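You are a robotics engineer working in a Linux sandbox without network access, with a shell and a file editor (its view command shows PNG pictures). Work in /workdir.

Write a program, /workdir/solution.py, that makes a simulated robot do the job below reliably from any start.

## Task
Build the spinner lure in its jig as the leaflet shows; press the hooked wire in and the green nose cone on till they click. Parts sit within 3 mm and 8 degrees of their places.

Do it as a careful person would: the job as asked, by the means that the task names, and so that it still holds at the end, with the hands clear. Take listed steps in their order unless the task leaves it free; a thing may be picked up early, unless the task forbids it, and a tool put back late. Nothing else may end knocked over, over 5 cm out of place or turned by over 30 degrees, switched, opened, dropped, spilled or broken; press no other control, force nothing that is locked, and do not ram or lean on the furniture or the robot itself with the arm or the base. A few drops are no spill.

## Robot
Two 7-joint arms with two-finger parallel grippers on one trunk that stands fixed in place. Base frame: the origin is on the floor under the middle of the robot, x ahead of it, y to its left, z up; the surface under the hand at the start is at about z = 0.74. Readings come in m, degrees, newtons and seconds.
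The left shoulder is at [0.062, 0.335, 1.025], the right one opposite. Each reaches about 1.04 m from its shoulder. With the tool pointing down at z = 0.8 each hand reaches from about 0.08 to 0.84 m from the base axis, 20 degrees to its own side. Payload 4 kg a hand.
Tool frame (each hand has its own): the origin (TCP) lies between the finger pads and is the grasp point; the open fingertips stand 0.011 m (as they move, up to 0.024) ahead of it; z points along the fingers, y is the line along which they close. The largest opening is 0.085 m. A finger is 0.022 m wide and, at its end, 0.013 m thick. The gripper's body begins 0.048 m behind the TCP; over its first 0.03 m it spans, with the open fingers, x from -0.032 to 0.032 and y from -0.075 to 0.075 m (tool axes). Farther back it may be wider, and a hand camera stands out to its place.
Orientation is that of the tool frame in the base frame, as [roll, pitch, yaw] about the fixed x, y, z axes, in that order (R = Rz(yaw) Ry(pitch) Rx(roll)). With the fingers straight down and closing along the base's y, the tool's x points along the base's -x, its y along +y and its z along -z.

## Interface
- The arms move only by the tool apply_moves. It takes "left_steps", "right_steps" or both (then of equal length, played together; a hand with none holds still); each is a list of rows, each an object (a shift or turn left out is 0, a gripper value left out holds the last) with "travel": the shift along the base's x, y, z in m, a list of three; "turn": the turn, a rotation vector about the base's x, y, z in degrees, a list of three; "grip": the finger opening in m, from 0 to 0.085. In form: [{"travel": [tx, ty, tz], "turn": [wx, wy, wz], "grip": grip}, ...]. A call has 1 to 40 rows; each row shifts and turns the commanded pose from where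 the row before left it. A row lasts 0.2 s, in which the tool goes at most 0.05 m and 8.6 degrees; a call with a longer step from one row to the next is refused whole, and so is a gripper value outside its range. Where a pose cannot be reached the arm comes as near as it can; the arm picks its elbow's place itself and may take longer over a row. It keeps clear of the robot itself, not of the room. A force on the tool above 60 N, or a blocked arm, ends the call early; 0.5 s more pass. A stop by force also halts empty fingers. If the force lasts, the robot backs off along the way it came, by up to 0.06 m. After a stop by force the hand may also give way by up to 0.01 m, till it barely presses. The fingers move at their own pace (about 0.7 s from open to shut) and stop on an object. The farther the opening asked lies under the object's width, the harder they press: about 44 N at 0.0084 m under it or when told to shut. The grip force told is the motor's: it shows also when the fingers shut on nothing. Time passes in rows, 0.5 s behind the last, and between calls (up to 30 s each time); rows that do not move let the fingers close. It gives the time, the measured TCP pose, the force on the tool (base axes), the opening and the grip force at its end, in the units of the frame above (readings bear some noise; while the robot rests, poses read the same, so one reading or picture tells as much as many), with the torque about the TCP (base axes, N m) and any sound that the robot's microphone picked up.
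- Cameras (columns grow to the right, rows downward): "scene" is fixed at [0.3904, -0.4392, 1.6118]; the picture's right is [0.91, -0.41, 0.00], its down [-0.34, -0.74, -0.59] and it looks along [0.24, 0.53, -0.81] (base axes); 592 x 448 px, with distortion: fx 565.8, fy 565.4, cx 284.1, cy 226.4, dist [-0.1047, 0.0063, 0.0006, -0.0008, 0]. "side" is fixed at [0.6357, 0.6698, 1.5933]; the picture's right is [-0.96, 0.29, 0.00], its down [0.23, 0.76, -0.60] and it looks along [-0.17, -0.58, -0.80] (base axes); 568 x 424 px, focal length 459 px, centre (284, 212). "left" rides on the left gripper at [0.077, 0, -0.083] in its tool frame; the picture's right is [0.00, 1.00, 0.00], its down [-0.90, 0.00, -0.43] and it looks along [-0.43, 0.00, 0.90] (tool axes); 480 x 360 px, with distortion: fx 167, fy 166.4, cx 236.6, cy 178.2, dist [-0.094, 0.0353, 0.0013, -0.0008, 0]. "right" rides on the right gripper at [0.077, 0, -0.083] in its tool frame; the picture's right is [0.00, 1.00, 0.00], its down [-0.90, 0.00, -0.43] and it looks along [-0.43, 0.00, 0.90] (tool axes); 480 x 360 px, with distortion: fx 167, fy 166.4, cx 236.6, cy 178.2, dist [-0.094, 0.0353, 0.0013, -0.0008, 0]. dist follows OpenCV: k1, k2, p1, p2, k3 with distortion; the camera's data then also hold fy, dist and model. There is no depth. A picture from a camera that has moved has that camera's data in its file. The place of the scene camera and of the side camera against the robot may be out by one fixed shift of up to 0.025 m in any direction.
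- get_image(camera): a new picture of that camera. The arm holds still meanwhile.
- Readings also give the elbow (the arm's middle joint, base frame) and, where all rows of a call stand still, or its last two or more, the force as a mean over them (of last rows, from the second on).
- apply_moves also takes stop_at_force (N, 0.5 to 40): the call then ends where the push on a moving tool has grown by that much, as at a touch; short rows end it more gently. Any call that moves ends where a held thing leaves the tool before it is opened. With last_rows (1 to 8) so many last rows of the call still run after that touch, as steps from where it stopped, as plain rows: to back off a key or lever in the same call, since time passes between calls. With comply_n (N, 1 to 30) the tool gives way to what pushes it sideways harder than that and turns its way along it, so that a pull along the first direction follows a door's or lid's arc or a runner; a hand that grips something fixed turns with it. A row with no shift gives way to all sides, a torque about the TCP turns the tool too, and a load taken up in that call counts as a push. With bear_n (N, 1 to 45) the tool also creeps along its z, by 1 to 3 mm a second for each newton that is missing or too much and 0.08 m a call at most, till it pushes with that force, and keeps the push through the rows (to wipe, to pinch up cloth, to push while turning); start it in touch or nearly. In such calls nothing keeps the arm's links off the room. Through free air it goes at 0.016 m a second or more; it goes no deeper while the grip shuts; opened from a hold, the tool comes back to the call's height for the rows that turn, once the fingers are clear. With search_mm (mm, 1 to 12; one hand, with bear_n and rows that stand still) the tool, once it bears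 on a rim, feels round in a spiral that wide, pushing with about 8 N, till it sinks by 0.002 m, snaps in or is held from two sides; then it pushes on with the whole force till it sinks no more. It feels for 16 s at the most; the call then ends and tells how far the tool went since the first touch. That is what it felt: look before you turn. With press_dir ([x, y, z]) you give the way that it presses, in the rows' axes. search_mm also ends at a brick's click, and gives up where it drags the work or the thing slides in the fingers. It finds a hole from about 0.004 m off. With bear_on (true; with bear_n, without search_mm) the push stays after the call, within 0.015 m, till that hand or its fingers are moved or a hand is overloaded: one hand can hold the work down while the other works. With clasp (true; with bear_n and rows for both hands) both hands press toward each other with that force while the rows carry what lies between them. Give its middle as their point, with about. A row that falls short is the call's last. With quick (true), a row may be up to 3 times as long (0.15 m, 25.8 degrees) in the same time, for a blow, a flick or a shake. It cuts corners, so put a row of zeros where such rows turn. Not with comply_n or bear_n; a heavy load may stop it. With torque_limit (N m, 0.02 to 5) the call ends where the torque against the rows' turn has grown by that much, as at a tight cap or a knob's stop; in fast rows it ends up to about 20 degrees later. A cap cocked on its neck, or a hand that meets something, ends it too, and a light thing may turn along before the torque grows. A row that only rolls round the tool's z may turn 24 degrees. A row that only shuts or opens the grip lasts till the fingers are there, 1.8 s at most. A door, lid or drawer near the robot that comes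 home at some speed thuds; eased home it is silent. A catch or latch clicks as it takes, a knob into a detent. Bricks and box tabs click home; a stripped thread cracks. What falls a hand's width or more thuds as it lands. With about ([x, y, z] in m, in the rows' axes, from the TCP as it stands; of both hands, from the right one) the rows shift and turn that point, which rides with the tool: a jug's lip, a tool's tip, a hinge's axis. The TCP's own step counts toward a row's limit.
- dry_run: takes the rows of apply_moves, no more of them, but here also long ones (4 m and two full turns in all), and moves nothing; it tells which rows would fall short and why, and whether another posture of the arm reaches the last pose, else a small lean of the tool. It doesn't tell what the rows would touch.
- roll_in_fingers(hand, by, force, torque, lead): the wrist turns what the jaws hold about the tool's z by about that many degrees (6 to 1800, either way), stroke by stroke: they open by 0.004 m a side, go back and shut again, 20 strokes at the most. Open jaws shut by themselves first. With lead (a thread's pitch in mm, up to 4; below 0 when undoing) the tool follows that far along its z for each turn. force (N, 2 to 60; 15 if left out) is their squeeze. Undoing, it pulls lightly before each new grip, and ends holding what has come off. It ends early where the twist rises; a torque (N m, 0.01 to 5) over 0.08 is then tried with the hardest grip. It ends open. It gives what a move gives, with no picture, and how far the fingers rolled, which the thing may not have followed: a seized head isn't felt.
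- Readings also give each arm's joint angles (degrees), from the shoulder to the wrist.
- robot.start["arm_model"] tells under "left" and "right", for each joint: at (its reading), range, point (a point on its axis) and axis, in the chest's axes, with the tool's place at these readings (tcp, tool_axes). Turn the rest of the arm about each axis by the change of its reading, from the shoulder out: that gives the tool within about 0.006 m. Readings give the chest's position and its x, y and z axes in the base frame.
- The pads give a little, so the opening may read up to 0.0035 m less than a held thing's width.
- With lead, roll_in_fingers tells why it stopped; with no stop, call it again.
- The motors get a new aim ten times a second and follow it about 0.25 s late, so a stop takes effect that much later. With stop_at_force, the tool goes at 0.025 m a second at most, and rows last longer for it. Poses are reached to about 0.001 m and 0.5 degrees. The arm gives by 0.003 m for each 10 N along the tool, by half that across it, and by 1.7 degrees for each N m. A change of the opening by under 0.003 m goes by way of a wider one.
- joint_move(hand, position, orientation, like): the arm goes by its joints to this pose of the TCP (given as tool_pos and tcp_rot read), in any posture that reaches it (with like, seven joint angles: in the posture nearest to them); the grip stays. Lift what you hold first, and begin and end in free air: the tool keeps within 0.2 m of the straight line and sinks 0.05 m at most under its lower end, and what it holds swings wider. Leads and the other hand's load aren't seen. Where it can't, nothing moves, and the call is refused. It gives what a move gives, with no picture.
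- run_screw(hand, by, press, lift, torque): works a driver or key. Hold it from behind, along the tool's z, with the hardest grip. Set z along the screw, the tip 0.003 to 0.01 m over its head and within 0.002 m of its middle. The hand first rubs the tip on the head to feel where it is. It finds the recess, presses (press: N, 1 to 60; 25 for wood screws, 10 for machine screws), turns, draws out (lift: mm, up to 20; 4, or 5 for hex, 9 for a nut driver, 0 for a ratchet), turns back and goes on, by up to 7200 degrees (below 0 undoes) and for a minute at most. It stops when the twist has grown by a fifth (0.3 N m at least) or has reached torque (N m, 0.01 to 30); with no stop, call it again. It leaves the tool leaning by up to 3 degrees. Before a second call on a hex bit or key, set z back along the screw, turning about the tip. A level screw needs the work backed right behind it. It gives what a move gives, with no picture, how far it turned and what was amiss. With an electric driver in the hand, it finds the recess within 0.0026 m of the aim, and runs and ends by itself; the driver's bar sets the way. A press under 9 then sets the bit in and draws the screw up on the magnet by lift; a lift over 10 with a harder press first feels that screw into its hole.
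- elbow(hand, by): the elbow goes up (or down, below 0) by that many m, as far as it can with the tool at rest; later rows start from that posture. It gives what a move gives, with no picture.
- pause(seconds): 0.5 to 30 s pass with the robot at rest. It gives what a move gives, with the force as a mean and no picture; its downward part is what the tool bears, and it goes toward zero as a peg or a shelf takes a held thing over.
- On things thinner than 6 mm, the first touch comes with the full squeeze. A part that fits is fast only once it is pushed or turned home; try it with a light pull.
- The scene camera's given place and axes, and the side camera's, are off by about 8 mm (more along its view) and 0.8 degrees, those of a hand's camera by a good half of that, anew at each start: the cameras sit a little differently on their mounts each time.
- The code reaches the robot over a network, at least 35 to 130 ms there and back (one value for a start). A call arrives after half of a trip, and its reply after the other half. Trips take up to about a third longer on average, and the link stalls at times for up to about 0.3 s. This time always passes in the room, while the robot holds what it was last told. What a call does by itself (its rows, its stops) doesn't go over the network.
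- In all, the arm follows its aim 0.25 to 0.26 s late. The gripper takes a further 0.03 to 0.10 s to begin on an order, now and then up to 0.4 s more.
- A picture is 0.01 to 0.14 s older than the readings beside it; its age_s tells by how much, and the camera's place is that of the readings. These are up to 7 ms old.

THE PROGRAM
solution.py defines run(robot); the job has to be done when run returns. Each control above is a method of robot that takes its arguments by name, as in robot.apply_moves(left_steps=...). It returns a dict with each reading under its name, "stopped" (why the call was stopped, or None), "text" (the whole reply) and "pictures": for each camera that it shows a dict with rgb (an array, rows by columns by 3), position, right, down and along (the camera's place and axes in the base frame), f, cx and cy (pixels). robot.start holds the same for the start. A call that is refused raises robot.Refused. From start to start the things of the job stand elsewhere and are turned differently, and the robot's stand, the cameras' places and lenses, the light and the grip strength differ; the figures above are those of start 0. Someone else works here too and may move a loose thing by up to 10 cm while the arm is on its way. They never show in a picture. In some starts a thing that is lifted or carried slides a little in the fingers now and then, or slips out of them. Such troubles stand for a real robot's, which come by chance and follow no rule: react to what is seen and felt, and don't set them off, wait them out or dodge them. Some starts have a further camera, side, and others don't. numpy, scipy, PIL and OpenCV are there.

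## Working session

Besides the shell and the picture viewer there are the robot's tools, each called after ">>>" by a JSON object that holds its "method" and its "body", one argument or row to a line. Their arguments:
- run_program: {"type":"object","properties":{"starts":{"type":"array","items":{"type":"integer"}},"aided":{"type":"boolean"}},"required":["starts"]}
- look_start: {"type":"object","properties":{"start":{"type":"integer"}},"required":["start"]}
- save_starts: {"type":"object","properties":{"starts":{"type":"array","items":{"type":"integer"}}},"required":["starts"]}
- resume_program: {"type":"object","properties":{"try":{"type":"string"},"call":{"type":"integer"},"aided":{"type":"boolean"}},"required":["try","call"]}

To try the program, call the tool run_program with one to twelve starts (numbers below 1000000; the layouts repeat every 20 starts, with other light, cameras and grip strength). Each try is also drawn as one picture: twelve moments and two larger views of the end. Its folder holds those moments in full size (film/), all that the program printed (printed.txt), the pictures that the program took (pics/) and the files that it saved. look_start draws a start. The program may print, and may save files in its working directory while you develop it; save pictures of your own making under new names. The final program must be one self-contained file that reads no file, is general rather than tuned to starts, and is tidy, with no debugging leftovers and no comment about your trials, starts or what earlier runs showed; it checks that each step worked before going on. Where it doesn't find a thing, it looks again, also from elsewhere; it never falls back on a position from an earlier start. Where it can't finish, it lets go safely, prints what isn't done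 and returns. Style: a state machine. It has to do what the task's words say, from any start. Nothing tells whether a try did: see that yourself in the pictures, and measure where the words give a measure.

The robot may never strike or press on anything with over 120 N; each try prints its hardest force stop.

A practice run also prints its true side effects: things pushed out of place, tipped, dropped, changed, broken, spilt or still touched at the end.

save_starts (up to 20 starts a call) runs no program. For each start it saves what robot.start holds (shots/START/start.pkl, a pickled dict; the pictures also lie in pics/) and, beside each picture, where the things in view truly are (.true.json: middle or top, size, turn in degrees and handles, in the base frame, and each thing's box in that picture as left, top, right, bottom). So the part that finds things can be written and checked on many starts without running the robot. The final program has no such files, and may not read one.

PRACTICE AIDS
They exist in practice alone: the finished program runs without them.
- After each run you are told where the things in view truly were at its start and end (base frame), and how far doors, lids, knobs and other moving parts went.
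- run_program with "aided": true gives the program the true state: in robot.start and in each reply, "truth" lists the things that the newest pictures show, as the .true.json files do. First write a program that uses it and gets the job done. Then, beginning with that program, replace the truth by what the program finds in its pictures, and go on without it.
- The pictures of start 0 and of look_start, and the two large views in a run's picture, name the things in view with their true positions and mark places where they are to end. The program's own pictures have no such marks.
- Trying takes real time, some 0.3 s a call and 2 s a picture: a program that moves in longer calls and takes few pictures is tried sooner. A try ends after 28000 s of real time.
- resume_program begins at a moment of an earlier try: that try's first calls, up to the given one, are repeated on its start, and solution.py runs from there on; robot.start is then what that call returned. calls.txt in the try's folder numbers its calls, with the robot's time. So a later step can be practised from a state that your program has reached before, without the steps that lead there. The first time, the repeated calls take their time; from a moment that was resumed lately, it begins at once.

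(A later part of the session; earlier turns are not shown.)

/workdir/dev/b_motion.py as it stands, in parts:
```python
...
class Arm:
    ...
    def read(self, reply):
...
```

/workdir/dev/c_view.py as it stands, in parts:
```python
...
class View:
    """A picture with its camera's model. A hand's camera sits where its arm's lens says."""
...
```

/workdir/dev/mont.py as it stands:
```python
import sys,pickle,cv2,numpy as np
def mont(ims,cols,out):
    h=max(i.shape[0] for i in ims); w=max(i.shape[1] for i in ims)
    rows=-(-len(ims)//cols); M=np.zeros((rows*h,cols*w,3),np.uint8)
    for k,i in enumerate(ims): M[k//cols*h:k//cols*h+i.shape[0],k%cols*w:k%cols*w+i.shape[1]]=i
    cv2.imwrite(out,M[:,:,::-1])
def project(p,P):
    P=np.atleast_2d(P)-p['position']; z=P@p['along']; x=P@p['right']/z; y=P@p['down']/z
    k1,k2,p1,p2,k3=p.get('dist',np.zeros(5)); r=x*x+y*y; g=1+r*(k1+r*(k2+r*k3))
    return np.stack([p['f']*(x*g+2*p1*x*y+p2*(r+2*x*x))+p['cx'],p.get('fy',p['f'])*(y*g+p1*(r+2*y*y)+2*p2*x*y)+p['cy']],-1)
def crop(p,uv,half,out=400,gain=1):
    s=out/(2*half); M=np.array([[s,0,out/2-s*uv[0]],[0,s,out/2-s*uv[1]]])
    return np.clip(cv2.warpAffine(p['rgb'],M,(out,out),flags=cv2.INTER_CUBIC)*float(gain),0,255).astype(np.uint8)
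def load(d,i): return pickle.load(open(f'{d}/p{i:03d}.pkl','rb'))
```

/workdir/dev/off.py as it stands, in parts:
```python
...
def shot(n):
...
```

```bash
cd /workdir/dev; cat xdev.py off.py e5.py e6.py
```

```text
import pickle, os, time as _time
np.set_printoptions(precision=4, suppress=True, linewidth=200)
class Spy:
    "records calls, pictures and truth"
    def __init__(s, robot, verbose=False):
        s._r = robot; s.start = robot.start; s.Refused = robot.Refused; s.truth = {}; s.n = 0; s.verbose = verbose; s.tag=''
        s._t(robot.start); s.last = robot.start; s.wall={}
    def _t(s, o):
        for t in o.get('truth', []) or []: s.truth[t['name']] = t
    def __getattr__(s, name):
        f = getattr(s._r, name)
        def g(**k):
            t0=_time.time(); o = f(**k); s._t(o); w=s.wall.setdefault(name,[0,0]); w[0]+=1; w[1]+=_time.time()-t0
            if 'left_tool_pos' in o: s.last = o
            if name == 'get_image':
                p = dict(o['pictures'][k['camera']]); p['cam'] = k['camera']; p['tag'] = s.tag
                p['read'] = {a: v for a, v in s.last.items() if a not in ('pictures', 'arm_model', 'text', 'truth')}
                p['truth'] = dict(s.truth)
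                pickle.dump(p, open('p%03d.pkl' % s.n, 'wb')); s.n += 1
            return o
        return g
def setup(robot):
    spy = Spy(robot); room = Room(0.74)
    L, R = Arm(spy, 'left', room), Arm(spy, 'right', room); L.other, R.other = R, L
    return spy, room, L, R
def truth_room(spy, room):
    T = spy.truth
    if 'lure leaflet' in T:
        t = T['lure leaflet']; f = level(t['yaw'] + 90); b = np.array([*t['centre'][:2], 0.74]) - f * 0.0965
        Rl = turn(UP, t['yaw'] + 90) @ turn(EY, 28)
        room.put('leaflet', Pose(b + Rl @ [0.1, 0, 0.15], Rl), [0.2, 0.44, 0.32])
    t = T['lure jig']; room.put('jig', Pose(t['centre'], turn(UP, t['yaw'])), t['size'])
    t = T['lure parts board']; b = Pose([*t['centre'][:2], 0.7445], turn(UP, t['yaw'])); room.put('board', b, [.32,.22,.009])
    room.put('holder', b @ Pose([-.105,.055,.02]), [.05,.025,.04])
def eye_pose(target, dist, heading, tilt, off=0):
    R = leaning(heading, tilt)
    d = R @ LENS.R @ np.array([0, -np.sin(np.radians(off)), np.cos(np.radians(off))])
    return Pose(np.array(target) - d * dist - R @ LENS.p, R)
def log(*a):
    with open('log.txt','a') as f: print(*a,file=f)
def best_view(a,target,dist,headings,tilts,off=5):
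    C=[]
    for hd in headings:
        for t in tilts:
            P=eye_pose(target,dist,hd,t,off); q,c=a.posture(P,near=a.q,margin=0.012)
            if q is not None: C.append((c,hd,t,P,q))
    if not C: log('no view',target,headings,tilts); return None
    c,hd,t,P,q=min(C,key=lambda z:z[0]); a.go(P,q); log(a.side,a.robot.tag,hd,t,'%.1f'%c,np.round(q),a.reply['time']); return a.look()
def truth_wire(t):
    s=level(t['yaw']); d=level(t['yaw']-90)*np.sin(np.radians(t['tilt']))+UP*np.cos(np.radians(t['tilt']))
    R=frame(d,s); return Pose(np.array(t['centre'])-R@[.011,0,.027],R)
def wire_error(W,t):
    return '%s dir %.1f tilt %.1f roll %.0f'%(np.round((W.out([.011,0,.027])-t['centre'])*1000,1),(heading_of(W.x)-t['yaw']+180)%360-180,angle(W.z,UP)-t['tilt'],np.degrees(np.arcsin(W.x[2])))
def truth_board(T):
    t=T['lure parts board']; return Pose([*t['centre'][:2],.749],turn(UP,t['yaw']+90))
NAMES=['lure skirt','brass lure body','red bead','lure propeller','yellow bead','nose cone']
def truth_balls(T,skip=()):
    B=[]
    for n in NAMES:
        if n in skip or n not in T: continue
        t=T[n]; c=np.array(t['centre'])
        if 'prop' in n: B+=[[*(c+level(t['yaw'])*u),.0075] for u in (-.021,-.01,0,.01,.021)]
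        else: B+=[[*(c+UP*u),t['size'][0]/2] for u in np.array([-1,1])*max(0,t['size'][2]-t['size'][0])/2]
    return np.array(B)
def state(a,what):
    r=a.reply; log('%-14s t %.1f'%(what,r['time']),a.side[0],'p',np.round(a.pose.p*1000,1),'aim-p',np.round((a.aim.p-a.pose.p)*1000,1),'F',a.force,'T',r[a.side+'_wrist_torque'],'gap %.1f'%(a.gap*1000),r[a.side+'_grasp_force'],r['stopped'] or '',{k:v for k,v in r.items() if not k.startswith(('left','right','chest')) and k not in('text','time','stopped','truth','pictures')} or '')
def prelude(robot):
    spy, room, L, R = setup(robot)
    spy.tag='start'; VL,VR=[L.look()],[R.look()]
    truth_room(spy, room); room.put('parts',Pose([.5,.1,.74]),[.7,.8,.07])
    B = np.array(spy.truth['lure parts board']['centre']); B[2]=0.745
    spy.tag='rcal'
    if L.pose.p[1]<B[1]+0.2: L.go(Pose([0.38,B[1]+0.25,1.08],L.pose.R))
    VR+=[best_view(R,B+[0,-.13,0],.24,[150,120],[15,5],10),best_view(R,B+[0,-.10,0],.22,[90,75],[50,45],10),best_view(R,B+[0,-.15,0],.22,[30,45,60],[25,15],10)]
    R.go(Pose([0.36,B[1]-0.62,0.98],leaning(70,20)))
    truth_room(spy, room)
    spy.tag='survey'
    for dy in (0.13,0.0,-0.15): VL.append(best_view(L,B+[0,dy,0],.26,[-90,-80,-100],[25,20],18))
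    VL+=[best_view(L,B+[0,-.08,0],.26,[-20,-30],[45,35,25,15],10),best_view(L,B+[0,.08,0],.24,[30,10,-10],[10,0,20],15)]
    VL,VR=[v for v in VL if v],[v for v in VR if v]
    calibrate(R,VR,truth_board(spy.truth)); top,_=calibrate(L,VL,truth_board(spy.truth))
    return spy,room,L,R,VL,Ground(top,.74)
def resumed(robot,run):
    s=pickle.load(open('/workdir/runs/007_start22/start.pkl','rb')) if not os.path.exists('/workdir/runs/%s/start.pkl'%run) else pickle.load(open('/workdir/runs/%s/start.pkl'%run,'rb'))
    log([k for k in robot.start])
    r=robot.pause(seconds=.5); st=dict(s); st.update(r); st['truth']=s['truth']+list(r.get('truth') or []); robot.start=st
    spy,room,L,R=setup(robot); C=pickle.load(open('/workdir/runs/%s/lens.pkl'%run,'rb')); pickle.dump(C,open('lens.pkl','wb'))
    L.lens,R.lens=Pose(*C['left']),Pose(*C['right']); L.look(); R.look()
    truth_room(spy, room); room.put('parts',Pose([.5,.1,.74]),[.7,.8,.07])
    return spy,room,L,R
BYNAME=dict(zip(NAMES,PARTS))
def truth_part(T,n):
    t=T[n]; c=np.array(t['centre'])
    if n=='nose cone' and t['tilt']<10: c=c-.003*UP
    return c
def part_error(P,T,n):
    return '%s tilt %.0f/%d'%(np.round((P.p-truth_part(T,n))*1000,1),angle(P.z,UP),T[n]['tilt'])
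def truth_jig(T):
    t=T['lure jig']; return Pose([*t['centre'][:2],.792],turn(UP,t['yaw']+90))
def truth_leaflet(T):
    t=T['lure leaflet']; return Pose(np.array([*t['centre'][:2],.74])-level(t['yaw']+90)*.0965,turn(UP,t['yaw']+90))
def flat_error(P,Q):
    return 'None' if P is None else '%s %.1f'%(np.round(Q.into(P.p)*1000,1),(heading_of(P.x)-heading_of(Q.x)+90)%180-90)
def leaflet_box(room,name,P):
    room.screen(name,P@Pose(LEAFLET_LEAN@(LEAFLET_SIZE*[.5,0,.5]),LEAFLET_LEAN),LEAFLET_SIZE+.012)
def prop_error(P,T):
    t=T['lure propeller']; return '%s yaw %.0f tilt %.0f/%d'%(np.round((P.p-t['centre'])*1000,1),(heading_of(P.x)-t['yaw']+90)%180-90,angle(P.z,UP),t['tilt'])
import pickle,glob,os,sys,time; sys.path.insert(0,"/workdir/dev")
from mont import mont
import mont as M
for f in sorted(glob.glob('/workdir/dev/[a-w]_*.py'))+['/workdir/dev/xdev.py']: exec(compile(open(f).read(),f,'exec'))
class FakeArm:
    def __init__(s,side): s.side=side; s.lens=LENS; s.other=s; s.oth=None; s.room=Room(.74)
    def shape(s): return s.oth
def read_pose(r,o): return Pose(r[o+'_tool_pos'],Rotation.from_euler('xyz',r[o+'_tcp_rot'],degrees=True).as_matrix())
def views(d,idx=None,arms=None):
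    d=glob.glob('/workdir/runs/'+d+'*')[0]
    arms=arms or {s:FakeArm(s) for s in ('left','right')}; out=[]
    fs=sorted(glob.glob(d+'/p[0-9]*.pkl'))
    for i,f in enumerate(fs):
        if idx is not None and i not in idx: continue
        p=pickle.load(open(f,'rb')); a=arms.get(p['cam'])
        if a is not None:
            r=p['read']; a.pose=Pose(r[a.side+'_tool_pos'],Rotation.from_euler('xyz',r[a.side+'_tcp_rot'],degrees=True).as_matrix()); a.gap=r[a.side+'_finger_gap']
            o='left' if a.side=='right' else 'right'; hb=hand_balls(r[o+'_finger_gap']); mi,ha=finger_boxes(r[o+'_finger_gap']); a.oth=(balls_at(read_pose(r,o),hb[4:]),[(read_pose(r,o)@Pose(m),ha+.0012) for m in mi])
        v=View(p,a); v.tag=p['tag']; v.truth=p['truth']; v.cam=p['cam']; v.read=p['read']; v.i=i; v.age=p.get('age_s'); out.append(v)
    return out
def crop(v,P,half,out=300,gain=None,pts=(),img=None):
    "half in metres round P"
    uv=v.project(np.array(P,float)); hp=half*v.focal[0]/max(v.camera.into(np.array(P,float))[2],0.02)
    s=out/(2*hp); A=np.array([[s,0,out/2-s*uv[0]],[0,s,out/2-s*uv[1]]])
    im=cv2.warpAffine(v.rgb if img is None else img,A,(out,out),flags=cv2.INTER_CUBIC)
    if gain is None: gain=150/max(np.percentile(v.rgb.max(-1),70),30)
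    im=np.ascontiguousarray(np.clip(im*gain,0,255).astype(np.uint8))
    if im.ndim==2: im=np.dstack([im]*3).copy()
    for k,Q in enumerate(pts):
        Q=np.atleast_2d(Q); q=v.project(Q) if Q.shape[1]==3 else Q
        for a in q*s+A[:,2]:
            if np.all(np.abs(a)<1e4): cv2.circle(im,(int(a[0]*16),int(a[1]*16)),12,[(255,0,255),(0,255,255),(0,255,0),(255,255,0)][k%4],-1,cv2.LINE_AA,4)
    return im
def data(d):
    "views of a run, with lenses calibrated on the board (cached)"
    V=views(d); p=glob.glob('/workdir/runs/'+d+'*')[0]+'/lens.pkl'
    if os.path.exists(p): C=pickle.load(open(p,'rb'))
    else:
        C={}; t=V[-1].truth['lure parts board']
        for s in ('left','right'):
            W=[v for v in V if v.cam==s and v.tag in('start','rcal','survey')]
            top,mad=calibrate(W[0].arm,W,Pose([*t['centre'][:2],.749],turn(UP,t['yaw']+90)))
            C[s]=(W[0].arm.lens.p,W[0].arm.lens.R); print(d,s,'mad %.3f'%mad)
        pickle.dump(C,open(p,'wb'))
    for v in V:
        if v.arm:
            v.arm.lens=Pose(*C[v.cam])
            if 'lure leaflet' in V[-1].truth and not v.arm.room.screens: leaflet_box(v.arm.room,'leaflet',truth_leaflet(V[-1].truth))
    return V
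RUNS=[os.path.basename(d) for d in sorted(glob.glob('/workdir/runs/007*'))]
import json
def shot(n):
    s=pickle.load(open('/workdir/shots/%d/start.pkl'%n,'rb')); T={}
    for f in glob.glob('/workdir/shots/%d/pics/*.true.json'%n):
        for t in json.load(open(f))['things']: T[t['name']]=t
    class Rb: start=s
    room=Room(.74); L,R=Arm(Rb,'left',room),Arm(Rb,'right',room); L.other,R.other=R,L
    L.view,R.view=View(s['pictures']['left'],L),View(s['pictures']['right'],R)
    return s,T,room,L,R
def handover_plan(L,R,grip,place):
    best=(np.inf,); keep=L.q,R.q,L.gap,R.gap
    n=unit(grip.p*[1,1,0]-grip.z*[1,1,0]); n=np.array([0,np.sign(-grip.z[1]),0])
    for hd in (-90,-65,-115):
        for slant in (45,35,55):
            d=bearing(hd,slant); up=unit(UP-d*d[2])
            W=Pose(place,frame(d,np.cross(up*n[1],d)))
            L.q,R.q=keep[:2]; L.gap=.012
            ql,cl=L.posture(W@grip)
            if ql is None: continue
            L.q=ql
            for sx in (1,-1):
                take=Pose([0,0,WIRE_TIP-.006],frame(-UP,sx*EX))
                qr,cr=R.posture((W@take).moved(d*.045),0.0,gap=.025)
                if qr is not None and cl+cr<best[0]: best=(cl+cr,W,take,ql,qr,hd,slant,sx)
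    L.q,R.q,L.gap,R.gap=keep
    return best
def run(robot):
    spy,room,L,R,VL,G=prelude(robot); T=spy.truth
    W,sc=find_wire(VL[1:],G); log('wire',sc,wire_error(W,T['hooked wire']))
    spy.tag='wire'; views=[]
    pts=W.out([[0,0,WIRE_TIP],[0,0,0],[BEND,0,WIRE_FOOT],[2*BEND,0,0]]); h=heading_of(W.z)
    for side in (90,-90):
        v=L.look_from(pts,[pts[:3].mean(0)+.17*bearing(h+side+dh,sl) for sl in (35,22) for dh in (0,-30,30)])
        log('view',v is not None,np.round(L.q))
        if v: views.append(v)
    W,sc=fit_wire(views+VL[1:],W,.003,2,8); log('wire',sc,wire_error(W,T['hooked wire']))
    J=np.array(T['lure jig']['centre']); J[2]=.792; place=J+[0,.09,.075]
    g=reachable(L,wire_grasps(room,W,truth_balls(T)),lambda g:handover_plan(L,R,W.inv()@g.pose,place)[0]*.5)
    log('grasp',W.into(g.pose.p),g.opening,g.cost,np.round(g.q))
    L.grip(g.opening); L.go(g.above,g.q); spy.tag='above'; L.look()
    L.line(g.pose.moved(.012*UP)); L.settle(g.pose.moved(.012*UP)); state(L,'near')
    L.shift(-.012*UP,stop_at_force=3); state(L,'down'); spy.tag='down'; L.look()
    L.grip(0); state(L,'shut'); L.look()
    grip=W.inv()@L.pose
    L.shift(.05*UP); state(L,'lifted'); spy.tag='lifted'; v=L.look()
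    W,sc=fit_wire([v],L.pose@grip.inv(),.002,2,10); log('in hand',sc,wire_error(W,spy.truth['hooked wire']),(grip@L.pose.inv()@W).p)
    grip=W.inv()@L.pose; L.load=balls_at(grip.inv(),WIRE_BALLS[::3])
    c,Wh,take,ql,qr,*rest=handover_plan(L,R,grip,place); log('handover',c,rest,np.round(ql),np.round(qr))
    L.go(Wh@grip,ql); R.grip(.025); R.go((Wh@take).moved(Wh.z*.045),qr)
    spy.tag='offer'; vs=[L.look(),R.look()]
    W,sc=fit_wire(vs,L.pose@grip.inv(),.002,2,10); log('offer',sc,wire_error(W,spy.truth['hooked wire']),(grip@L.pose.inv()@W).p)
    R.line((W@take).moved(W.z*.03)); R.settle((W@take).moved(W.z*.03)); R.shift(-W.z*.03,stop_at_force=5); state(R,'round'); R.settle(W@take); 
    R.grip(0); state(R,'shut'); state(L,'');L.read(R.reply); state(L,'')
    L.grip(g.opening+.01); L.load=np.zeros((0,4)); L.shift(-L.pose.z*.045); R.read(L.reply); state(R,'free')
    take=W.inv()@R.pose
    spy.tag='taken'; vs=[L.look(),R.look()]
    W,sc=fit_wire(vs,R.pose@take.inv(),.002,2,6); log('taken',sc,wire_error(W,spy.truth['hooked wire']),(R.pose.inv()@W).p,np.round(Rotation.from_matrix((take@R.pose.inv()@W).R).as_rotvec(degrees=True),1))
    take=W.inv()@R.pose; R.load=balls_at(take.inv(),WIRE_BALLS[::3])
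    L.shift(-L.pose.z*.05+[0,.08,0]); L.grip(.085)
    Wi=Pose(J+[0,BEND,-WIRE_FOOT+.015],frame(UP,-EY))
    R.go(Wi@take); R.settle(Wi@take); log(np.round(R.q))
    pts=np.vstack([Wi.out([[0,0,.05],[0,0,0],[2*BEND,0,0]]),J])
    spy.tag='over'; v=L.look_from(pts,[J+[0,0,.03]+.16*bearing(hd,sl) for sl in (55,45) for hd in (160,140,20,40,120)]); log(v is not None,np.round(L.q))
    vs=[R.look()]+([v] if v else [])
    W,sc=fit_wire(vs,R.pose@take.inv(),.002,1,4); log('over',sc,wire_error(W,spy.truth['hooked wire']),Wi.into(W.p),np.round(turn_between(Wi.R,W.R),1))
    take=W.inv()@R.pose; R.settle(Wi@take)
    for k in range(30):
        st=R.shift(-.002*UP,stop_at_force=20); state(R,'in %d'%k)
        if st or 'click' in R.reply['text']: log(R.reply['text'][:600].split('time')[0])
        if R.force[2]>28: break
    spy.tag='in'; L.look(); log(spy.truth['hooked wire'])
    for k in range(6):
        st=R.shift(.001*UP); state(R,'pull %d'%k)
        if R.force[2]<-5: break
    R.grip(.02); state(R,'open'); R.load=np.zeros((0,4)); R.shift(.06*UP); L.look(); R.look(); log(spy.truth['hooked wire'],J)
KINDS={'lure skirt':(.026,.027,.009),'brass lure body':(.028,.019,.012),'red bead':(.015,.018,.0075),'lure propeller':(.014,.011,.007),'yellow bead':(.013,.016,.0065),'nose cone':(.027,.015,.007)}
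def part_grasps(room,point,width,headings,others,own):
    out=[]
    for hd in headings:
        axes=leaning(hd,38)
        for spare in (.016,.011,.007):
            gaps=np.linspace(width,width+spare,3)
            for m in np.arange(.008,.0019,-.0005):
                pose=Pose(point-axes@[-.011+m,0,tip_reach(width)-m],axes)
                if ground_room(room,pose,gaps)>.8*MM:
                    free=min(hand_room(pose,gaps,others),.004)
                    out.append(Grasp(pose,width+spare,width,8*np.clip(1-m/.004,0,1)**2+6*(1-free/.004)**2+120*(.016-spare))); break
    return out
def run(robot):
    spy,room,L,R=resumed(robot,'008_start22'); T=spy.truth
    w=T['hooked wire']; A=np.array(w['centre'])-level(w['yaw'])*.011; log(w); tip=.9305; seat=.7555+.0675
    room.put('wire',Pose([*A[:2],.85]),[.012,.012,.165])
    R.grip(.085); L.shift([0,.08,.05])
    pts=np.array([[*A[:2],z] for z in (.82,.96)])
    spy.tag='side'; v=R.look_from(pts,[np.array([*A[:2],.89])+.17*bearing(hd,sl) for sl in (65,55) for hd in (-130,-110,-150)]); log(np.round(R.q),R.lens.p)
    for n in NAMES:
        h,wd,gz=KINDS[n]; t=T[n]; base=np.array([*t['centre'][:2],.749 if t['foot_top_z'][0]>.745 else .74])
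        keyed=n in('lure propeller','nose cone')
        hs=range(-150,91,15) if not keyed else [t['yaw'],t['yaw']+180]
        g=reachable(L,part_grasps(room,base+gz*UP,wd,hs,truth_balls(T,[n]),None))
        log('\n',n,g.pose.into(base+gz*UP),heading_of(g.pose.z),g.cost,np.round(g.q))
        L.grip(g.opening); L.go(g.above,g.q); spy.tag=n+':above'; L.look()
        L.line(g.pose.moved(.012*UP)); L.settle(g.pose.moved(.012*UP))
        L.shift(-.012*UP,stop_at_force=3); state(L,'down'); spy.tag=n+':down'; L.look()
        L.grip(0); state(L,'shut'); held=L.pose.inv()@Pose(base,turn(UP,heading_of(g.pose.z)))
        L.shift(.05*UP); spy.tag=n+':lifted'; L.look(); log(T[n],'believed',(L.pose@held).p)
        L.load=np.array([[*held.out([0,0,h/2]),h/2]])
        P=Pose([*A[:2],tip+.015],turn(UP,-90 if keyed else -60)); 
        L.go(P.moved(.01*UP)@held.inv()); L.settle(P@held.inv()); spy.tag=n+':over'; L.look(); R.look(); log(T[n],A,np.round(L.q))
        L.shift(-.012*UP,stop_at_force=3)
        for k in range(8 if n!='nose cone' else 24):
            L.shift(-.0015*UP,stop_at_force=10); state(L,'%.1f'%((L.pose@held).p[2]*1000))
            if L.force[2]>18: break
        if n!='nose cone':
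            while (L.pose@held).p[2]>seat-.004:
                st=L.shift(-.01*UP,stop_at_force=4); state(L,'%.1f'%((L.pose@held).p[2]*1000))
                if st: break
        spy.tag=n+':seated'; R.look(); log(T[n])
        L.grip(g.opening); state(L,'open'); L.load=np.zeros((0,4))
        L.shift(-level(heading_of(L.pose.z))*.03+.012*UP); spy.tag=n+':left'; L.look(); L.shift(-level(heading_of(L.pose.z))*.03+.04*UP); R.look(); log(T[n],T['lure jig']); seat=T[n]['foot_top_z'][1]
    spy.tag='end'
    for hd in (180,140,40): L.look_from(pts,[np.array([*A[:2],.88])+.15*bearing(hd+d,sl) for sl in (75,65,55) for d in (0,-20,20)])
```

View /workdir/start0/pics/000_scene.png

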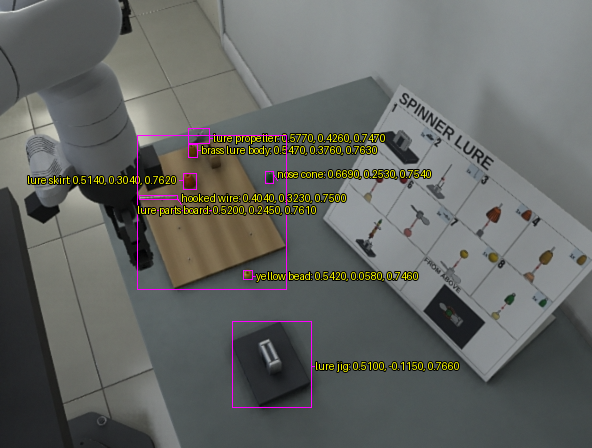

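```bash
cd /workdir; ls runs/008_start22 | head -20; cat runs/008_start22/log.txt | cut -c1-220; echo; cat runs/009_start22/log.txt | cut -c1-200 | head -60
```

```text
calls.txt
film
film.png
lens.pkl
log.txt
p000.pkl
p001.pkl
p002.pkl
p003.pkl
p004.pkl
p005.pkl
p006.pkl
p007.pkl
p008.pkl
p009.pkl
p010.pkl
p011.pkl
p012.pkl
p013.pkl
p014.pkl
right rcal 150 15 0.4 [  7.  35. -27.  96.   3.  59. 118.] 2.2
right rcal 90 45 2.5 [-32.  45. -35. 131. -58.  25. 151.] 6.2
right rcal 45 15 2.4 [ -18.   31.  -69.  133. -118.  -33.  128.] 9.9
left survey -100 25 2.5 [ -2.  24.  18. 117. 145. -58. -37.] 27.4
left survey -100 25 0.6 [  5.  23.   0. 119. 145. -47. -58.] 29.3
left survey -100 25 0.4 [ 27.  27.   0. 111. 142. -41. -78.] 31.3
left survey -20 15 1.2 [ 28.  24. -39. 114.  39.  42. -72.] 38.0
left survey 30 0 0.4 [  5.  23. -41. 115.  20.  49. -87.] 39.9
wire 0.7344414568009286 [-0.3  0.2  1.4] dir 0.1 tilt -0.5 roll -10
view True [  78.   52.    1.   95.   43.   65. -147.]
view True [  27.   43.  -22.   93.   20.   48. -118.]
wire 0.7562071222688674 [-0.4 -0.3  1.4] dir 0.4 tilt -0.5 roll -13
grasp [-0.0039  0.0173  0.005 ] 0.028 0.075 [  15.   46.  -46.   99. -139.  -52.  -24.]
near           t 70.4 l p [405.4   3.1 786. ] aim-p [ 0.5  0.8 -0.1] F [0.2 0.1 0.3] T [0.0, 0.0, -0.01] gap 28.1 0.1  {"left joints allow a turn about the tool's z of": [220.0, -180.0]}
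down           t 71.5 l p [405.    4.  773.3] aim-p [ 0.9 -0.1  0.6] F [-1.   0.5 -0.4] T [0.0, -0.08, 0.01] gap 28.1 0.1  {"left joints allow a turn about the tool's z of": [220.0, -180.0]}
shut           t 72.7 l p [405.1   3.7 773.5] aim-p [0.8 0.2 0.4] F [ 0.8 -0.4  0.6] T [-0.04, -0.01, 0.0] gap 11.6 21.4  {"left joints allow a turn about the tool's z of": [220.0, -180.0]}
lifted         t 73.7 l p [405.2   4.8 823.6] aim-p [ 0.7 -0.9  0.3] F [ 0.1 -0.2  0. ] T [0.01, -0.02, 0.01] gap 11.6 22.3  {"left joints allow a turn about the tool's z of": [220.0, -180.0]}
in hand 0.16536563139006094 [-1.3  4.   0.9] dir -0.8 tilt -0.1 roll -46 [0.0017 0.0057 0.003 ]
handover 0.008888888888888889 [-65, 35, 1] [  62.   56.  -29.  107.  110.   81. -127.] [-30.  31. -30.  91. -16.  79.  32.]
offer 0.5345657476253372 [ 2.4 -3.6  2.7] dir -12.8 tilt 0.2 roll 9 [ 0.0019 -0.0053  0.0012]
round          t 106.6 r p [ 442.9 -230.1  955.8] aim-p [-0.  -0.9 -0.2] F [-0.2  0.   0. ] T [-0.05, 0.01, 0.02] gap 24.8 0.0  {"right joints allow a turn about the tool's z of": [250.0, -200.0]}
shut           t 110.8 r p [ 442.4 -230.7  955.6] aim-p [ 0.1  0.3 -0.8] F [ 0.   0.1 -0.7] T [-0.1, -0.05, -0.01] gap 2.9 17.1  {"right joints allow a turn about the tool's z of": [250.0, -200.0]}
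               t 93.8 l p [ 399.4 -176.   872.4] aim-p [-0.4  0.1  0.6] F [ 0.6 -0.3 -1.2] T [0.01, -0.04, -0.03] gap 11.6 21.4  
               t 110.8 l p [ 399.4 -175.5  873. ] aim-p [-0.4 -0.4 -0. ] F [0.4 0.2 1.5] T [0.0, 0.01, 0.07] gap 11.6 21.8  {"right joints allow a turn about the tool's z of": [250.0, -200.0]}
free           t 112.9 r p [ 442.4 -230.6  955.6] aim-p [ 0.1  0.2 -0.8] F [0.6 0.6 0.2] T [0.01, 0.01, -0.02] gap 2.9 17.0  {"left joints allow a turn about the tool's z of": [300.0, -50.0]}
taken 0.5157093460088665 [ 0.9  2.  -1.9] dir -3.5 tilt 0.7 roll 15 [ 0.0029 -0.0002  0.1148] [ 0.  -1.2 10.3]
[ -26.   16.  -47.  106.   12.   63. -125.]
True [  65.   61.  -36.  100.  110.   80. -145.]
over 0.5602940942519592 [ 0.4 -0.5 -1.8] dir -3.3 tilt 3.0 roll 4 [ 0.0012  0.002  -0.0009] [-3.7 -1.6  0.8]
in 0           t 135.3 r p [ 411.2 -258.2  980.8] aim-p [ 0.1 -0.1  0.1] F [ 0.   0.1 -0.6] T [-0.01, -0.05, 0.0] gap 2.9 16.5  {"right joints allow a turn about the tool's z of": [60.0, -360.0]}
in 1           t 136.0 r p [ 411.3 -258.   979.5] aim-p [-0.  -0.3 -0.6] F [ 0.3 -0.3  1. ] T [0.01, 0.0, -0.01] gap 2.9 17.2  {"right joints allow a turn about the tool's z of": [60.0, -360.0]}
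in 2           t 136.8 r p [ 411.4 -258.1  976.6] aim-p [-0.1 -0.2  0.3] F [ 0.  -0.5  0.8] T [0.0, 0.01, -0.01] gap 2.9 17.0  {"right joints allow a turn about the tool's z of": [60.0, -360.0]}
in 3           t 137.5 r p [ 411.2 -258.   974.7] aim-p [ 0.1 -0.3  0.2] F [ 0.  -0.8 -0.1] T [-0.02, -0.03, 0.03] gap 2.9 17.3  {"right joints allow a turn about the tool's z of": [60.0, -360.0]}
in 4           t 138.3 r p [ 411.5 -258.2  973.4] aim-p [-0.2 -0.1 -0.5] F [-0.8 -1.  -0.3] T [0.02, 0.02, 0.01] gap 2.9 16.9  {"right joints allow a turn about the tool's z of": [60.0, -360.0]}
in 5           t 139.1 r p [ 411.4 -258.1  970.9] aim-p [-0.1 -0.2 -0. ] F [ 0.2 -0.7 -0.3] T [0.03, 0.02, -0.02] gap 2.9 16.5  {"right joints allow a turn about the tool's z of": [60.0, -360.0]}
in 6           t 139.8 r p [ 411.5 -258.   969.3] aim-p [-0.2 -0.3 -0.4] F [0.8 0.6 0.5] T [0.03, -0.03, 0.04] gap 2.9 17.3  {"right joints allow a turn about the tool's z of": [60.0, -360.0]}
in 7           t 140.6 r p [ 411.6 -258.1  967.6] aim-p [-0.3 -0.2 -0.7] F [-0.7  0.5 -0.9] T [-0.01, 0.03, 0.0] gap 2.9 17.0  {"right joints allow a turn about the tool's z of": [60.0, -360.0]}
in 8           t 141.3 r p [ 411.3 -258.1  965.1] aim-p [-0.  -0.2 -0.2] F [ 0.2 -0.1  0.8] T [-0.03, -0.02, 0.0] gap 2.9 16.9  {"right joints allow a turn about the tool's z of": [60.0, -360.0]}
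in 9           t 142.1 r p [ 411.9 -258.   962.9] aim-p [-0.6 -0.3 -0. ] F [ 0.9 -0.7  0.8] T [0.0, -0.1, 0.02] gap 2.9 16.5  {"right joints allow a turn about the tool's z of": [60.0, -360.0]}
in 10          t 142.9 r p [ 412.  -258.3  960.9] aim-p [-0.7 -0.  -0. ] F [0.5 0.2 1.1] T [-0.02, -0.12, -0.01] gap 2.9 16.8  {"right joints allow a turn about the tool's z of": [60.0, -360.0]}
in 11          t 143.6 r p [ 412.4 -258.2  959.2] aim-p [-1.1 -0.1 -0.3] F [1.9 0.3 0.1] T [-0.02, -0.14, -0.01] gap 2.9 16.7  {"right joints allow a turn about the tool's z of": [60.0, -360.0]}
in 12          t 144.4 r p [ 411.9 -258.4  957.9] aim-p [-0.6  0.1 -1. ] F [ 1.3 -0.6  1.5] T [-0.02, -0.17, -0.01] gap 2.9 16.6  {"right joints allow a turn about the tool's z of": [60.0, -360.0]}
in 13          t 145.1 r p [ 411.7 -258.2  955.7] aim-p [-0.4 -0.1 -0.8] F [1.8 0.2 1.8] T [-0.12, -0.15, -0.01] gap 3.4 16.6  {"right joints allow a turn about the tool's z of": [60.0, -360.0]}
in 14          t 145.9 r p [ 412.  -258.1  954.1] aim-p [-0.7 -0.2 -1.2] F [ 0.3 -0.3  2.3] T [-0.12, -0.13, -0.02] gap 3.4 16.6  {"right joints allow a turn about the tool's z of": [60.0, -360.0]}
in 15          t 146.7 r p [ 411.5 -257.4  951.1] aim-p [-0.2 -0.9 -0.2] F [ 2.5 -0.5  0.8] T [-0.16, -0.23, -0.02] gap 3.4 17.4  {"right joints allow a turn about the tool's z of": [60.0, -360.0]}
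in 16          t 147.4 r p [ 412.1 -257.6  949.5] aim-p [-0.8 -0.7 -0.6] F [ 2.3 -0.9  0.8] T [-0.08, -0.2, -0.01] gap 3.4 17.2  {"right joints allow a turn about the tool's z of": [60.0, -360.0]}
in 17          t 148.2 r p [ 412.4 -257.9  947.6] aim-p [-1.1 -0.4 -0.7] F [1.2 0.2 1.3] T [-0.1, -0.19, -0.01] gap 3.4 16.9  {"right joints allow a turn about the tool's z of": [60.0, -360.0]}
in 18          t 148.9 r p [ 411.8 -258.1  945.3] aim-p [-0.5 -0.2 -0.4] F [1.5 0.  0.5] T [-0.06, -0.2, 0.0] gap 3.4 17.1  {"right joints allow a turn about the tool's z of": [60.0, -360.0]}
in 19          t 149.7 r p [ 411.6 -258.   943.5] aim-p [-0.3 -0.3 -0.6] F [ 1.4 -1.   0.2] T [-0.06, -0.27, -0.02] gap 3.4 17.0  {"right joints allow a turn about the tool's z of": [60.0, -360.0]}
in 20          t 150.4 r p [ 412.2 -257.8  941.2] aim-p [-0.9 -0.5 -0.3] F [ 0.8 -0.4  0.1] T [-0.06, -0.19, 0.0] gap 3.4 16.7  {"right joints allow a turn about the tool's z of": [60.0, -360.0]}
in 21          t 151.2 r p [ 412.5 -257.9  939.6] aim-p [-1.2 -0.4 -0.7] F [ 0.8 -0.7  0.5] T [-0.05, -0.17, -0.05] gap 3.4 17.0  {"right joints allow a turn about the tool's z of": [60.0, -360.0]}
in 22          t 152.0 r p [ 412.2 -258.4  937.1] aim-p [-0.9  0.1 -0.2] F [1.7 0.  0.4] T [-0.03, -0.17, -0.06] gap 3.4 16.8  {"right joints allow a turn about the tool's z of": [60.0, -360.0]}
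in 23          t 152.7 r p [ 412.  -258.6  935.3] aim-p [-0.7  0.3 -0.4] F [ 2.2 -0.6  1.1] T [0.01, -0.22, 0.02] gap 3.4 17.4  {"right joints allow a turn about the tool's z of": [60.0, -360.0]}
in 24          t 153.5 r p [ 412.4 -258.8  933. ] aim-p [-1.1  0.5 -0.1] F [ 1.2 -0.1  0.6] T [-0.02, -0.2, 0.01] gap 3.4 16.9  {"right joints allow a turn about the tool's z of": [60.0, -360.0]}
in 25          t 154.2 r p [ 412.4 -258.7  931.1] aim-p [-1.1  0.4 -0.2] F [0.6 0.9 0.7] T [-0.02, -0.18, -0.01] gap 3.4 16.8  {"right joints allow a turn about the tool's z of": [60.0, -360.0]}
in 26          t 155.0 r p [ 412.4 -258.4  930.3] aim-p [-1.1  0.1 -1.4] F [ 0.9 -1.1  2.4] T [-0.06, -0.19, 0.0] gap 3.4 16.9  {"right joints allow a turn about the tool's z of": [60.0, -360.0]}
in 27          t 155.8 r p [ 411.3 -256.5  928.9] aim-p [-0.  -1.8 -2. ] F [-1.   2.9  4.3] T [-0.12, -0.24, -0.03] gap 3.4 17.2  {"right joints allow a turn about the tool's z of": [60.0, -360.0], 'heard': 'snap'}
in 28          t 156.5 r p [ 411.3 -256.4  928.9] aim-p [-0.  -1.9 -4. ] F [-0.8  1.7 10.1] T [-0.09, -0.23, 0.0] gap 3.4 17.5  {"right joints allow a turn about the tool's z of": [60.0, -360.0]}
in 29          t 157.3 r p [ 411.4 -256.3  928. ] aim-p [-0.1 -2.  -5.1] F [-2.2  1.7 12.5] T [-0.01, -0.17, 0.0] gap 3.4 17.2  {"right joints allow a turn about the tool's z of": [60.0, -360.0]}
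{'name': 'hooked wire', 'centre': [0.411, -0.264, 0.843], 'size': [0.034, 0.012, 0.175], 'yaw': -89.0, 'tilt': 1, 'foot_top_z': [0.755, 0.931]}
pull 0         t 158.1 r p [ 411.4 -256.4  927.9] aim-p [-0.1 -1.9 -4. ] F [-1.5  2.8  9.2] T [0.03, -0.25, 0.02] gap 3.4 17.8  {"right joints allow a turn about the tool's z of": [60.0, -360.0]}
pull 1         t 158.9 r p [ 411.3 -256.4  927.9] aim-p [-0.  -1.9 -3. ] F [-1.5  3.   7.5] T [0.0, -0.22, 0.0] gap 3.4 16.7  {"right joints allow a turn about the tool's z of": [60.0, -360.0]}
pull 2         t 159.6 r p [ 411.3 -256.5  927.9] aim-p [-0.  -1.8 -2. ] F [-0.8  3.8  5.6] T [0.02, -0.31, -0.01] gap 3.4 17.5  {"right joints allow a turn about the tool's z of": [60.0, -360.0]}
pull 3         t 160.4 r p [ 411.4 -256.5  927.9] aim-p [-0.1 -1.8 -1. ] F [-1.2  3.6  2.1] T [0.04, -0.31, 0.0] gap 3.4 17.0  {"right joints allow a turn about the tool's z of": [60.0, -360.0]}
pull 4         t 161.2 r p [ 411.2 -256.7  928. ] aim-p [ 0.1 -1.6 -0.1] F [0.1 4.  0. ] T [0.03, -0.26, -0.01] gap 3.4 16.9  {"right joints allow a turn about the tool's z of": [60.0, -360.0]}
pull 5         t 161.9 r p [ 410.6 -257.4  928. ] aim-p [ 0.7 -0.9  0.9] F [-1.5  1.9 -1.8] T [0.0, -0.25, 0.0] gap 3.4 17.1  {"right joints allow a turn about the tool's z of": [60.0, -360.0]}
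open           t 162.9 r p [ 411.2 -258.2  929.1] aim-p [ 0.1 -0.1 -0.2] F [ 0.  -1.  -0.3] T [-0.02, -0.03, -0.01] gap 19.8 0.1  {"right joints allow a turn about the tool's z of": [60.0, -360.0]}
{'name': 'hooked wire', 'centre': [0.409, -0.264, 0.843], 'size': [0.034, 0.012, 0.175], 'yaw': -88.0, 'tilt': 0, 'foot_top_z': [0.756, 0.931]} [ 0.41  -0.265  0.792]

['stopped', 'text', 'time', 'left_tool_pos', 'left_tcp_rot', 'left_wrist_force', 'left_wrist_torque', 'left_finger_gap', 'left_grasp_force', 'left_joint angles', 'left_elbow', 'right_tool_pos', 'right
{'name': 'hooked wire', 'centre': [0.408, -0.264, 0.843], 'size': [0.034, 0.012, 0.175], 'yaw': -87.0, 'tilt': 0, 'foot_top_z': [0.756, 0.931]}
[-40.  47.   0. 108. 145. -80. -16.] [ 0.0833  0.0008 -0.0915]

 lure skirt [-0.0055 -0.      0.0175] -150.0 0.0 [-28.  57. -40.  90.  11.  75. 138.]
down           t 203.0 l p [410.4 283.6 766.5] aim-p [ 0.4  0.6 -0.1] F [-1.2 -0.4 -0.7] T [0.0, -0.04, -0.02] gap 42.8 0.1  
shut           t 204.2 l p [410.2 283.6 766.5] aim-p [ 0.6  0.6 -0.1] F [0.  0.4 0.1] T [-0.01, -0.02, -0.03] gap 25.7 21.6  
{'name': 'lure skirt', 'centre': [0.405, 0.281, 0.803], 'size': [0.027, 0.027, 0.026], 'yaw': -21.0, 'tilt': 0, 'foot_top_z': [0.79, 0.816]} believed [0.4052 0.2815 0.7908]
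{'name': 'lure skirt', 'centre': [0.408, -0.254, 0.958], 'size': [0.027, 0.027, 0.026], 'yaw': 69.0, 'tilt': 0, 'foot_top_z': [0.945, 0.971]} [ 0.4074 -0.253   0.843 ] [  30.   41.  -49.   90. -116.  
931.6          t 221.4 l p [ 404.  -248.3  958.1] aim-p [ 0.6 -0.4 -0.2] F [-0.8  0.1  0.6] T [0.02, -0.03, 0.01] gap 25.7 21.3  
930.5          t 222.2 l p [ 404.2 -248.5  957. ] aim-p [ 0.4 -0.2 -0.6] F [1.  0.7 0.4] T [-0.01, 0.01, -0.02] gap 25.7 21.7  
929.0          t 222.9 l p [ 404.5 -248.5  955.5] aim-p [ 0.1 -0.2 -0.6] F [0.3 0.3 2.2] T [-0.01, -0.01, -0.06] gap 25.7 20.9  
928.9          t 223.7 l p [ 404.5 -248.4  955.4] aim-p [ 0.1 -0.3 -2. ] F [0.2 0.9 3.5] T [0.0, -0.03, 0.03] gap 25.7 21.8  
928.0          t 224.5 l p [ 404.2 -247.9  954.5] aim-p [ 0.4 -0.8 -2.6] F [-0.2  0.7  2. ] T [0.11, 0.04, -0.02] gap 25.7 21.4  
923.8          t 225.2 l p [ 404.7 -248.3  950.3] aim-p [-0.1 -0.4  0.1] F [ 0.   0.3 -0.2] T [0.01, 0.02, -0.03] gap 25.7 21.9  
922.6          t 226.0 l p [ 404.6 -248.3  949.1] aim-p [ 0.  -0.4 -0.2] F [-0.1  0.7  0.2] T [0.03, 0.01, 0.03] gap 25.7 21.2  
920.2          t 226.7 l p [ 404.3 -248.1  946.7] aim-p [ 0.3 -0.6  0.7] F [-0.7  0.5 -1.1] T [-0.02, -0.03, -0.02] gap 25.7 22.1  
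910.5          t 227.8 l p [ 404.5 -248.2  937. ] aim-p [ 0.1 -0.5  0.4] F [-1.2 -0.3  0.3] T [0.02, -0.01, -0.02] gap 25.7 22.1  
900.5          t 228.8 l p [ 404.2 -248.1  927. ] aim-p [ 0.4 -0.6  0.4] F [1.1 0.2 0. ] T [-0.01, -0.02, 0.02] gap 25.7 21.8  
890.0          t 229.9 l p [ 404.1 -248.1  916.5] aim-p [ 0.5 -0.6  0.9] F [0.7 0.7 0.6] T [0.01, 0.04, 0.01] gap 25.7 21.4  
880.7          t 230.9 l p [ 404.3 -248.2  907.2] aim-p [ 0.3 -0.5  0.2] F [ 0.5  0.8 -0.1] T [-0.03, 0.01, 0.01] gap 25.7 21.6  
870.7          t 231.8 l p [ 404.5 -248.3  897.2] aim-p [ 0.1 -0.4  0.2] F [-0.4  0.6  0. ] T [0.0, -0.02, -0.03] gap 25.7 21.6  
860.8          t 233.6 l p [ 404.6 -248.4  887.3] aim-p [ 0.  -0.3  0.1] F [-0.3  2.3 -1. ] T [0.03, 0.0, 0.03] gap 25.7 22.2  
861.3          t 234.5 l p [ 404.6 -248.3  887.8] aim-p [0. 0. 0.] F [-1.   2.   0.9] T [0.05, 0.04, 0.03] gap 25.7 22.0 stopped in row 1 (left hand): the force on the tool changed by as much as was a
{'name': 'lure skirt', 'centre': [0.408, -0.254, 0.874], 'size': [0.027, 0.027, 0.026], 'yaw': 69.0, 'tilt': 0, 'foot_top_z': [0.861, 0.887]}
open           t 235.5 l p [ 405.  -249.4  886.9] aim-p [-0.4  1.1  0.9] F [-0.6 -0.6  0. ] T [-0.05, 0.01, 0.02] gap 43.4 0.1  
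{'name': 'lure skirt', 'centre': [0.408, -0.253, 0.837], 'size': [0.027, 0.027, 0.026], 'yaw': 67.0, 'tilt': 0, 'foot_top_z': [0.824, 0.85]} {'name': 'lure jig', 'centre': [0.409, -0.266, 0.766], 'siz

 brass lure body [-0.0035 -0.      0.016 ] -150.0 0.0 [-11.  57. -29.  77.  -0.  79. 138.]
down           t 254.2 l p [469.5 195.9 775.3] aim-p [0.1 0.3 0.4] F [-0.2  0.1 -0.6] T [-0.01, -0.01, 0.03] gap 34.7 0.1  
shut           t 255.5 l p [469.4 196.  775.3] aim-p [0.2 0.2 0.4] F [0.2 0.7 0.6] T [0.01, -0.01, -0.02] gap 18.9 21.6  
{'name': 'brass lure body', 'centre': [0.464, 0.193, 0.814], 'size': [0.019, 0.019, 0.028], 'yaw': 112.0, 'tilt': 0, 'foot_top_z': [0.8, 0.828]} believed [0.4635 0.1932 0.7999]
{'name': 'brass lure body', 'centre': [0.408, -0.253, 0.96], 'size': [0.019, 0.019, 0.028], 'yaw': -159.0, 'tilt': 0, 'foot_top_z': [0.946, 0.974]} [ 0.4074 -0.253   0.843 ] [  29.   41.  -50.   90. -
933.3          t 270.2 l p [ 405.6 -247.3  959.6] aim-p [-1.   0.4 -0.6] F [-0.5  0.1 -0.9] T [0.01, -0.04, 0.01] gap 18.9 22.3  
931.0          t 271.0 l p [ 404.5 -247.1  957.3] aim-p [0.1 0.2 0.2] F [ 0.  -0.2 -1. ] T [-0.02, -0.01, 0.0] gap 18.9 21.6  
930.4          t 271.8 l p [ 404.8 -247.3  956.7] aim-p [-0.2  0.4 -0.7] F [ 0.6  0.  -0.8] T [0.02, 0.02, 0.0] gap 18.9 22.2  
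928.8          t 272.5 l p [ 404.8 -247.4  955.1] aim-p [-0.2  0.5 -0.6] F [-1.1 -0.2 -0.1] T [0.02, 0.02, -0.02] gap 18.9 21.7  
927.0          t 273.3 l p [ 404.9 -247.4  953.3] aim-p [-0.3  0.5 -0.3] F [-0.1  0.5  0. ] T [-0.03, -0.01, -0.02] gap 18.9 21.4  
925.5          t 274.0 l p [ 404.9 -247.3  951.8] aim-p [-0.3  0.4 -0.3] F [ 0.   0.2 -0.7] T [0.03, 0.02, 0.01] gap 18.9 21.9  
924.4          t 274.8 l p [ 404.7 -247.4  950.7] aim-p [-0.1  0.5 -0.7] F [-0.3 -0.1 -0.5] T [0.02, 0.01, -0.02] gap 18.9 22.1  
923.1          t 275.6 l p [ 404.9 -247.2  949.4] aim-p [-0.3  0.3 -0.9] F [-0.6 -0.6 -0.1] T [0.02, 0.0, -0.04] gap 18.9 22.1  
912.4          t 276.5 l p [ 404.7 -247.4  938.7] aim-p [-0.1  0.5 -0.2] F [ 0.7  0.7 -1.2] T [0.04, 0.03, 0.01] gap 18.9 21.6  
902.6          t 277.5 l p [ 404.9 -247.2  928.9] aim-p [-0.3  0.3 -0.4] F [-0.8 -0.8  0.1] T [-0.02, 0.0, 0.03] gap 18.9 21.7  
892.2          t 278.4 l p [ 404.  -247.6  918.5] aim-p [0.6 0.7 0. ] F [-0.4 -0.7 -1.3] T [0.01, 0.01, 0.0] gap 18.9 22.4  
881.8          t 279.4 l p [ 404.8 -246.8  908.1] aim-p [-0.2 -0.1  0.4] F [-0.5  0.3  0.1] T [-0.02, 0.0, 0.01] gap 18.9 22.2  
871.7          t 280.4 l p [ 404.5 -246.4  898. ] aim-p [ 0.1 -0.5  0.5] F [-0.1  0.  -1.8] T [-0.06, 0.01, -0.02] gap 18.9 22.2  
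861.4          t 281.3 l p [ 405.  -246.7  887.7] aim-p [-0.4 -0.2  0.8] F [-0.1 -0.6 -0.8] T [0.01, 0.01, -0.01] gap 18.9 22.2  
852.9          t 282.3 l p [ 404.7 -247.1  879.2] aim-p [-0.1  0.2 -0.7] F [1.5 0.2 0.9] T [-0.04, -0.02, -0.01] gap 18.9 21.8  
849.8          t 283.4 l p [ 404.5 -247.5  876.1] aim-p [0. 0. 0.] F [0.1 0.9 1.5] T [0.02, 0.01, 0.03] gap 18.9 21.9 stopped in row 1 (left hand): the force on the tool changed by as much as was aske
{'name': 'brass lure body', 'centre': [0.408, -0.253, 0.864], 'size': [0.019, 0.019, 0.028], 'yaw': -159.0, 'tilt': 0, 'foot_top_z': [0.85, 0.878]}
open           t 284.4 l p [ 405.5 -247.   876.3] aim-p [-1.  -0.5 -0.2] F [ 1.1 -0.6 -0.8] T [0.05, -0.01, -0.03] gap 34.8 0.1  
{'name': 'brass lure body', 'centre': [0.408, -0.253, 0.864], 'size': [0.019, 0.019, 0.028], 'yaw': -159.0, 'tilt': 0, 'foot_top_z': [0.85, 0.878]} {'name': 'lure jig', 'centre': [0.409, -0.266, 0.766

 red bead [-0.0065 -0.      0.0191] -150.0 0.0 [-13.  64. -27.  61.   2.  90. 142.]
down           t 302.2 l p [528.6 249.  767.3] aim-p [ 0.6  0.  -0.4] F [0.1 0.5 0. ] T [0.0, 0.0, 0.0] gap 34.8 0.2  
shut           t 303.4 l p [528.5 249.  767.2] aim-p [ 0.7  0.  -0.3] F [ 0.5 -0.9 -0.1] T [0.0, 0.01, 0.01] gap 17.9 21.8  
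{'name': 'red bead', 'centre': [0.523, 0.246, 0.797], 'size': [0.018, 0.018, 0.015], 'yaw': -123.0, 'tilt': 0, 'foot_top_z': [0.789, 0.804]} believed [0.5232 0.2461 0.7892]
{'name': 'red bead', 'centre': [0.408, -0.253, 0.953], 'size': [0.018, 0.018, 0.015], 'yaw': -33.0, 'tilt': 0, 'foot_top_z': [0.945, 0.96]} [ 0.4074 -0.253   0.843 ] [  29.   41.  -51.   90. -115.  -3
932.0          t 318.7 l p [ 404.6 -247.7  959.2] aim-p [ 0.1  0.3 -0.1] F [-0.7 -0.4 -0.1] T [-0.02, -0.05, 0.0] gap 17.9 21.6  
930.5          t 319.5 l p [ 404.7 -247.8  957.7] aim-p [ 0.   0.4 -0.1] F [ 0.9 -0.1  0.5] T [0.0, 0.0, 0.0] gap 17.9 21.5  
```

```bash
cd /workdir/dev; cat mont.py; cat > /tmp/a.py <<'E'
exec(open('off.py').read())
ims=[]
for n in range(20):
    s,T,room,L,R=shot(n)
    v=View(s['pictures']['scene'])
    im=np.clip(v.rgb*150/np.percentile(v.rgb,80),0,255).astype(np.uint8).copy()
    for y,c in ((.6,(0,255,0)),(.8,(255,255,0)),(1.0,(255,0,0))):
        P=np.array([[x,y,0] for x in np.linspace(0,1.2,13)]); q=v.project(P)
        cv2.polylines(im,[q.astype(np.int32)],False,c,1)
    cv2.putText(im,str(n),(5,40),0,1.2,(255,0,255),2)
    ims.append(cv2.resize(im,(370,280),interpolation=cv2.INTER_AREA))
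from PIL import Image
Image.fromarray(np.vstack([np.hstack(ims[i:i+5]) for i in range(0,20,5)])).save('/workdir/v/walls.png')
E
python3 /tmp/a.py
```

```text
import sys,pickle,cv2,numpy as np
def mont(ims,cols,out):
    h=max(i.shape[0] for i in ims); w=max(i.shape[1] for i in ims)
    rows=-(-len(ims)//cols); M=np.zeros((rows*h,cols*w,3),np.uint8)
    for k,i in enumerate(ims): M[k//cols*h:k//cols*h+i.shape[0],k%cols*w:k%cols*w+i.shape[1]]=i
    cv2.imwrite(out,M[:,:,::-1])
def project(p,P):
    P=np.atleast_2d(P)-p['position']; z=P@p['along']; x=P@p['right']/z; y=P@p['down']/z
    k1,k2,p1,p2,k3=p.get('dist',np.zeros(5)); r=x*x+y*y; g=1+r*(k1+r*(k2+r*k3))
    return np.stack([p['f']*(x*g+2*p1*x*y+p2*(r+2*x*x))+p['cx'],p.get('fy',p['f'])*(y*g+p1*(r+2*y*y)+2*p2*x*y)+p['cy']],-1)
def crop(p,uv,half,out=400,gain=1):
    s=out/(2*half); M=np.array([[s,0,out/2-s*uv[0]],[0,s,out/2-s*uv[1]]])
    return np.clip(cv2.warpAffine(p['rgb'],M,(out,out),flags=cv2.INTER_CUBIC)*float(gain),0,255).astype(np.uint8)
def load(d,i): return pickle.load(open(f'{d}/p{i:03d}.pkl','rb'))
```

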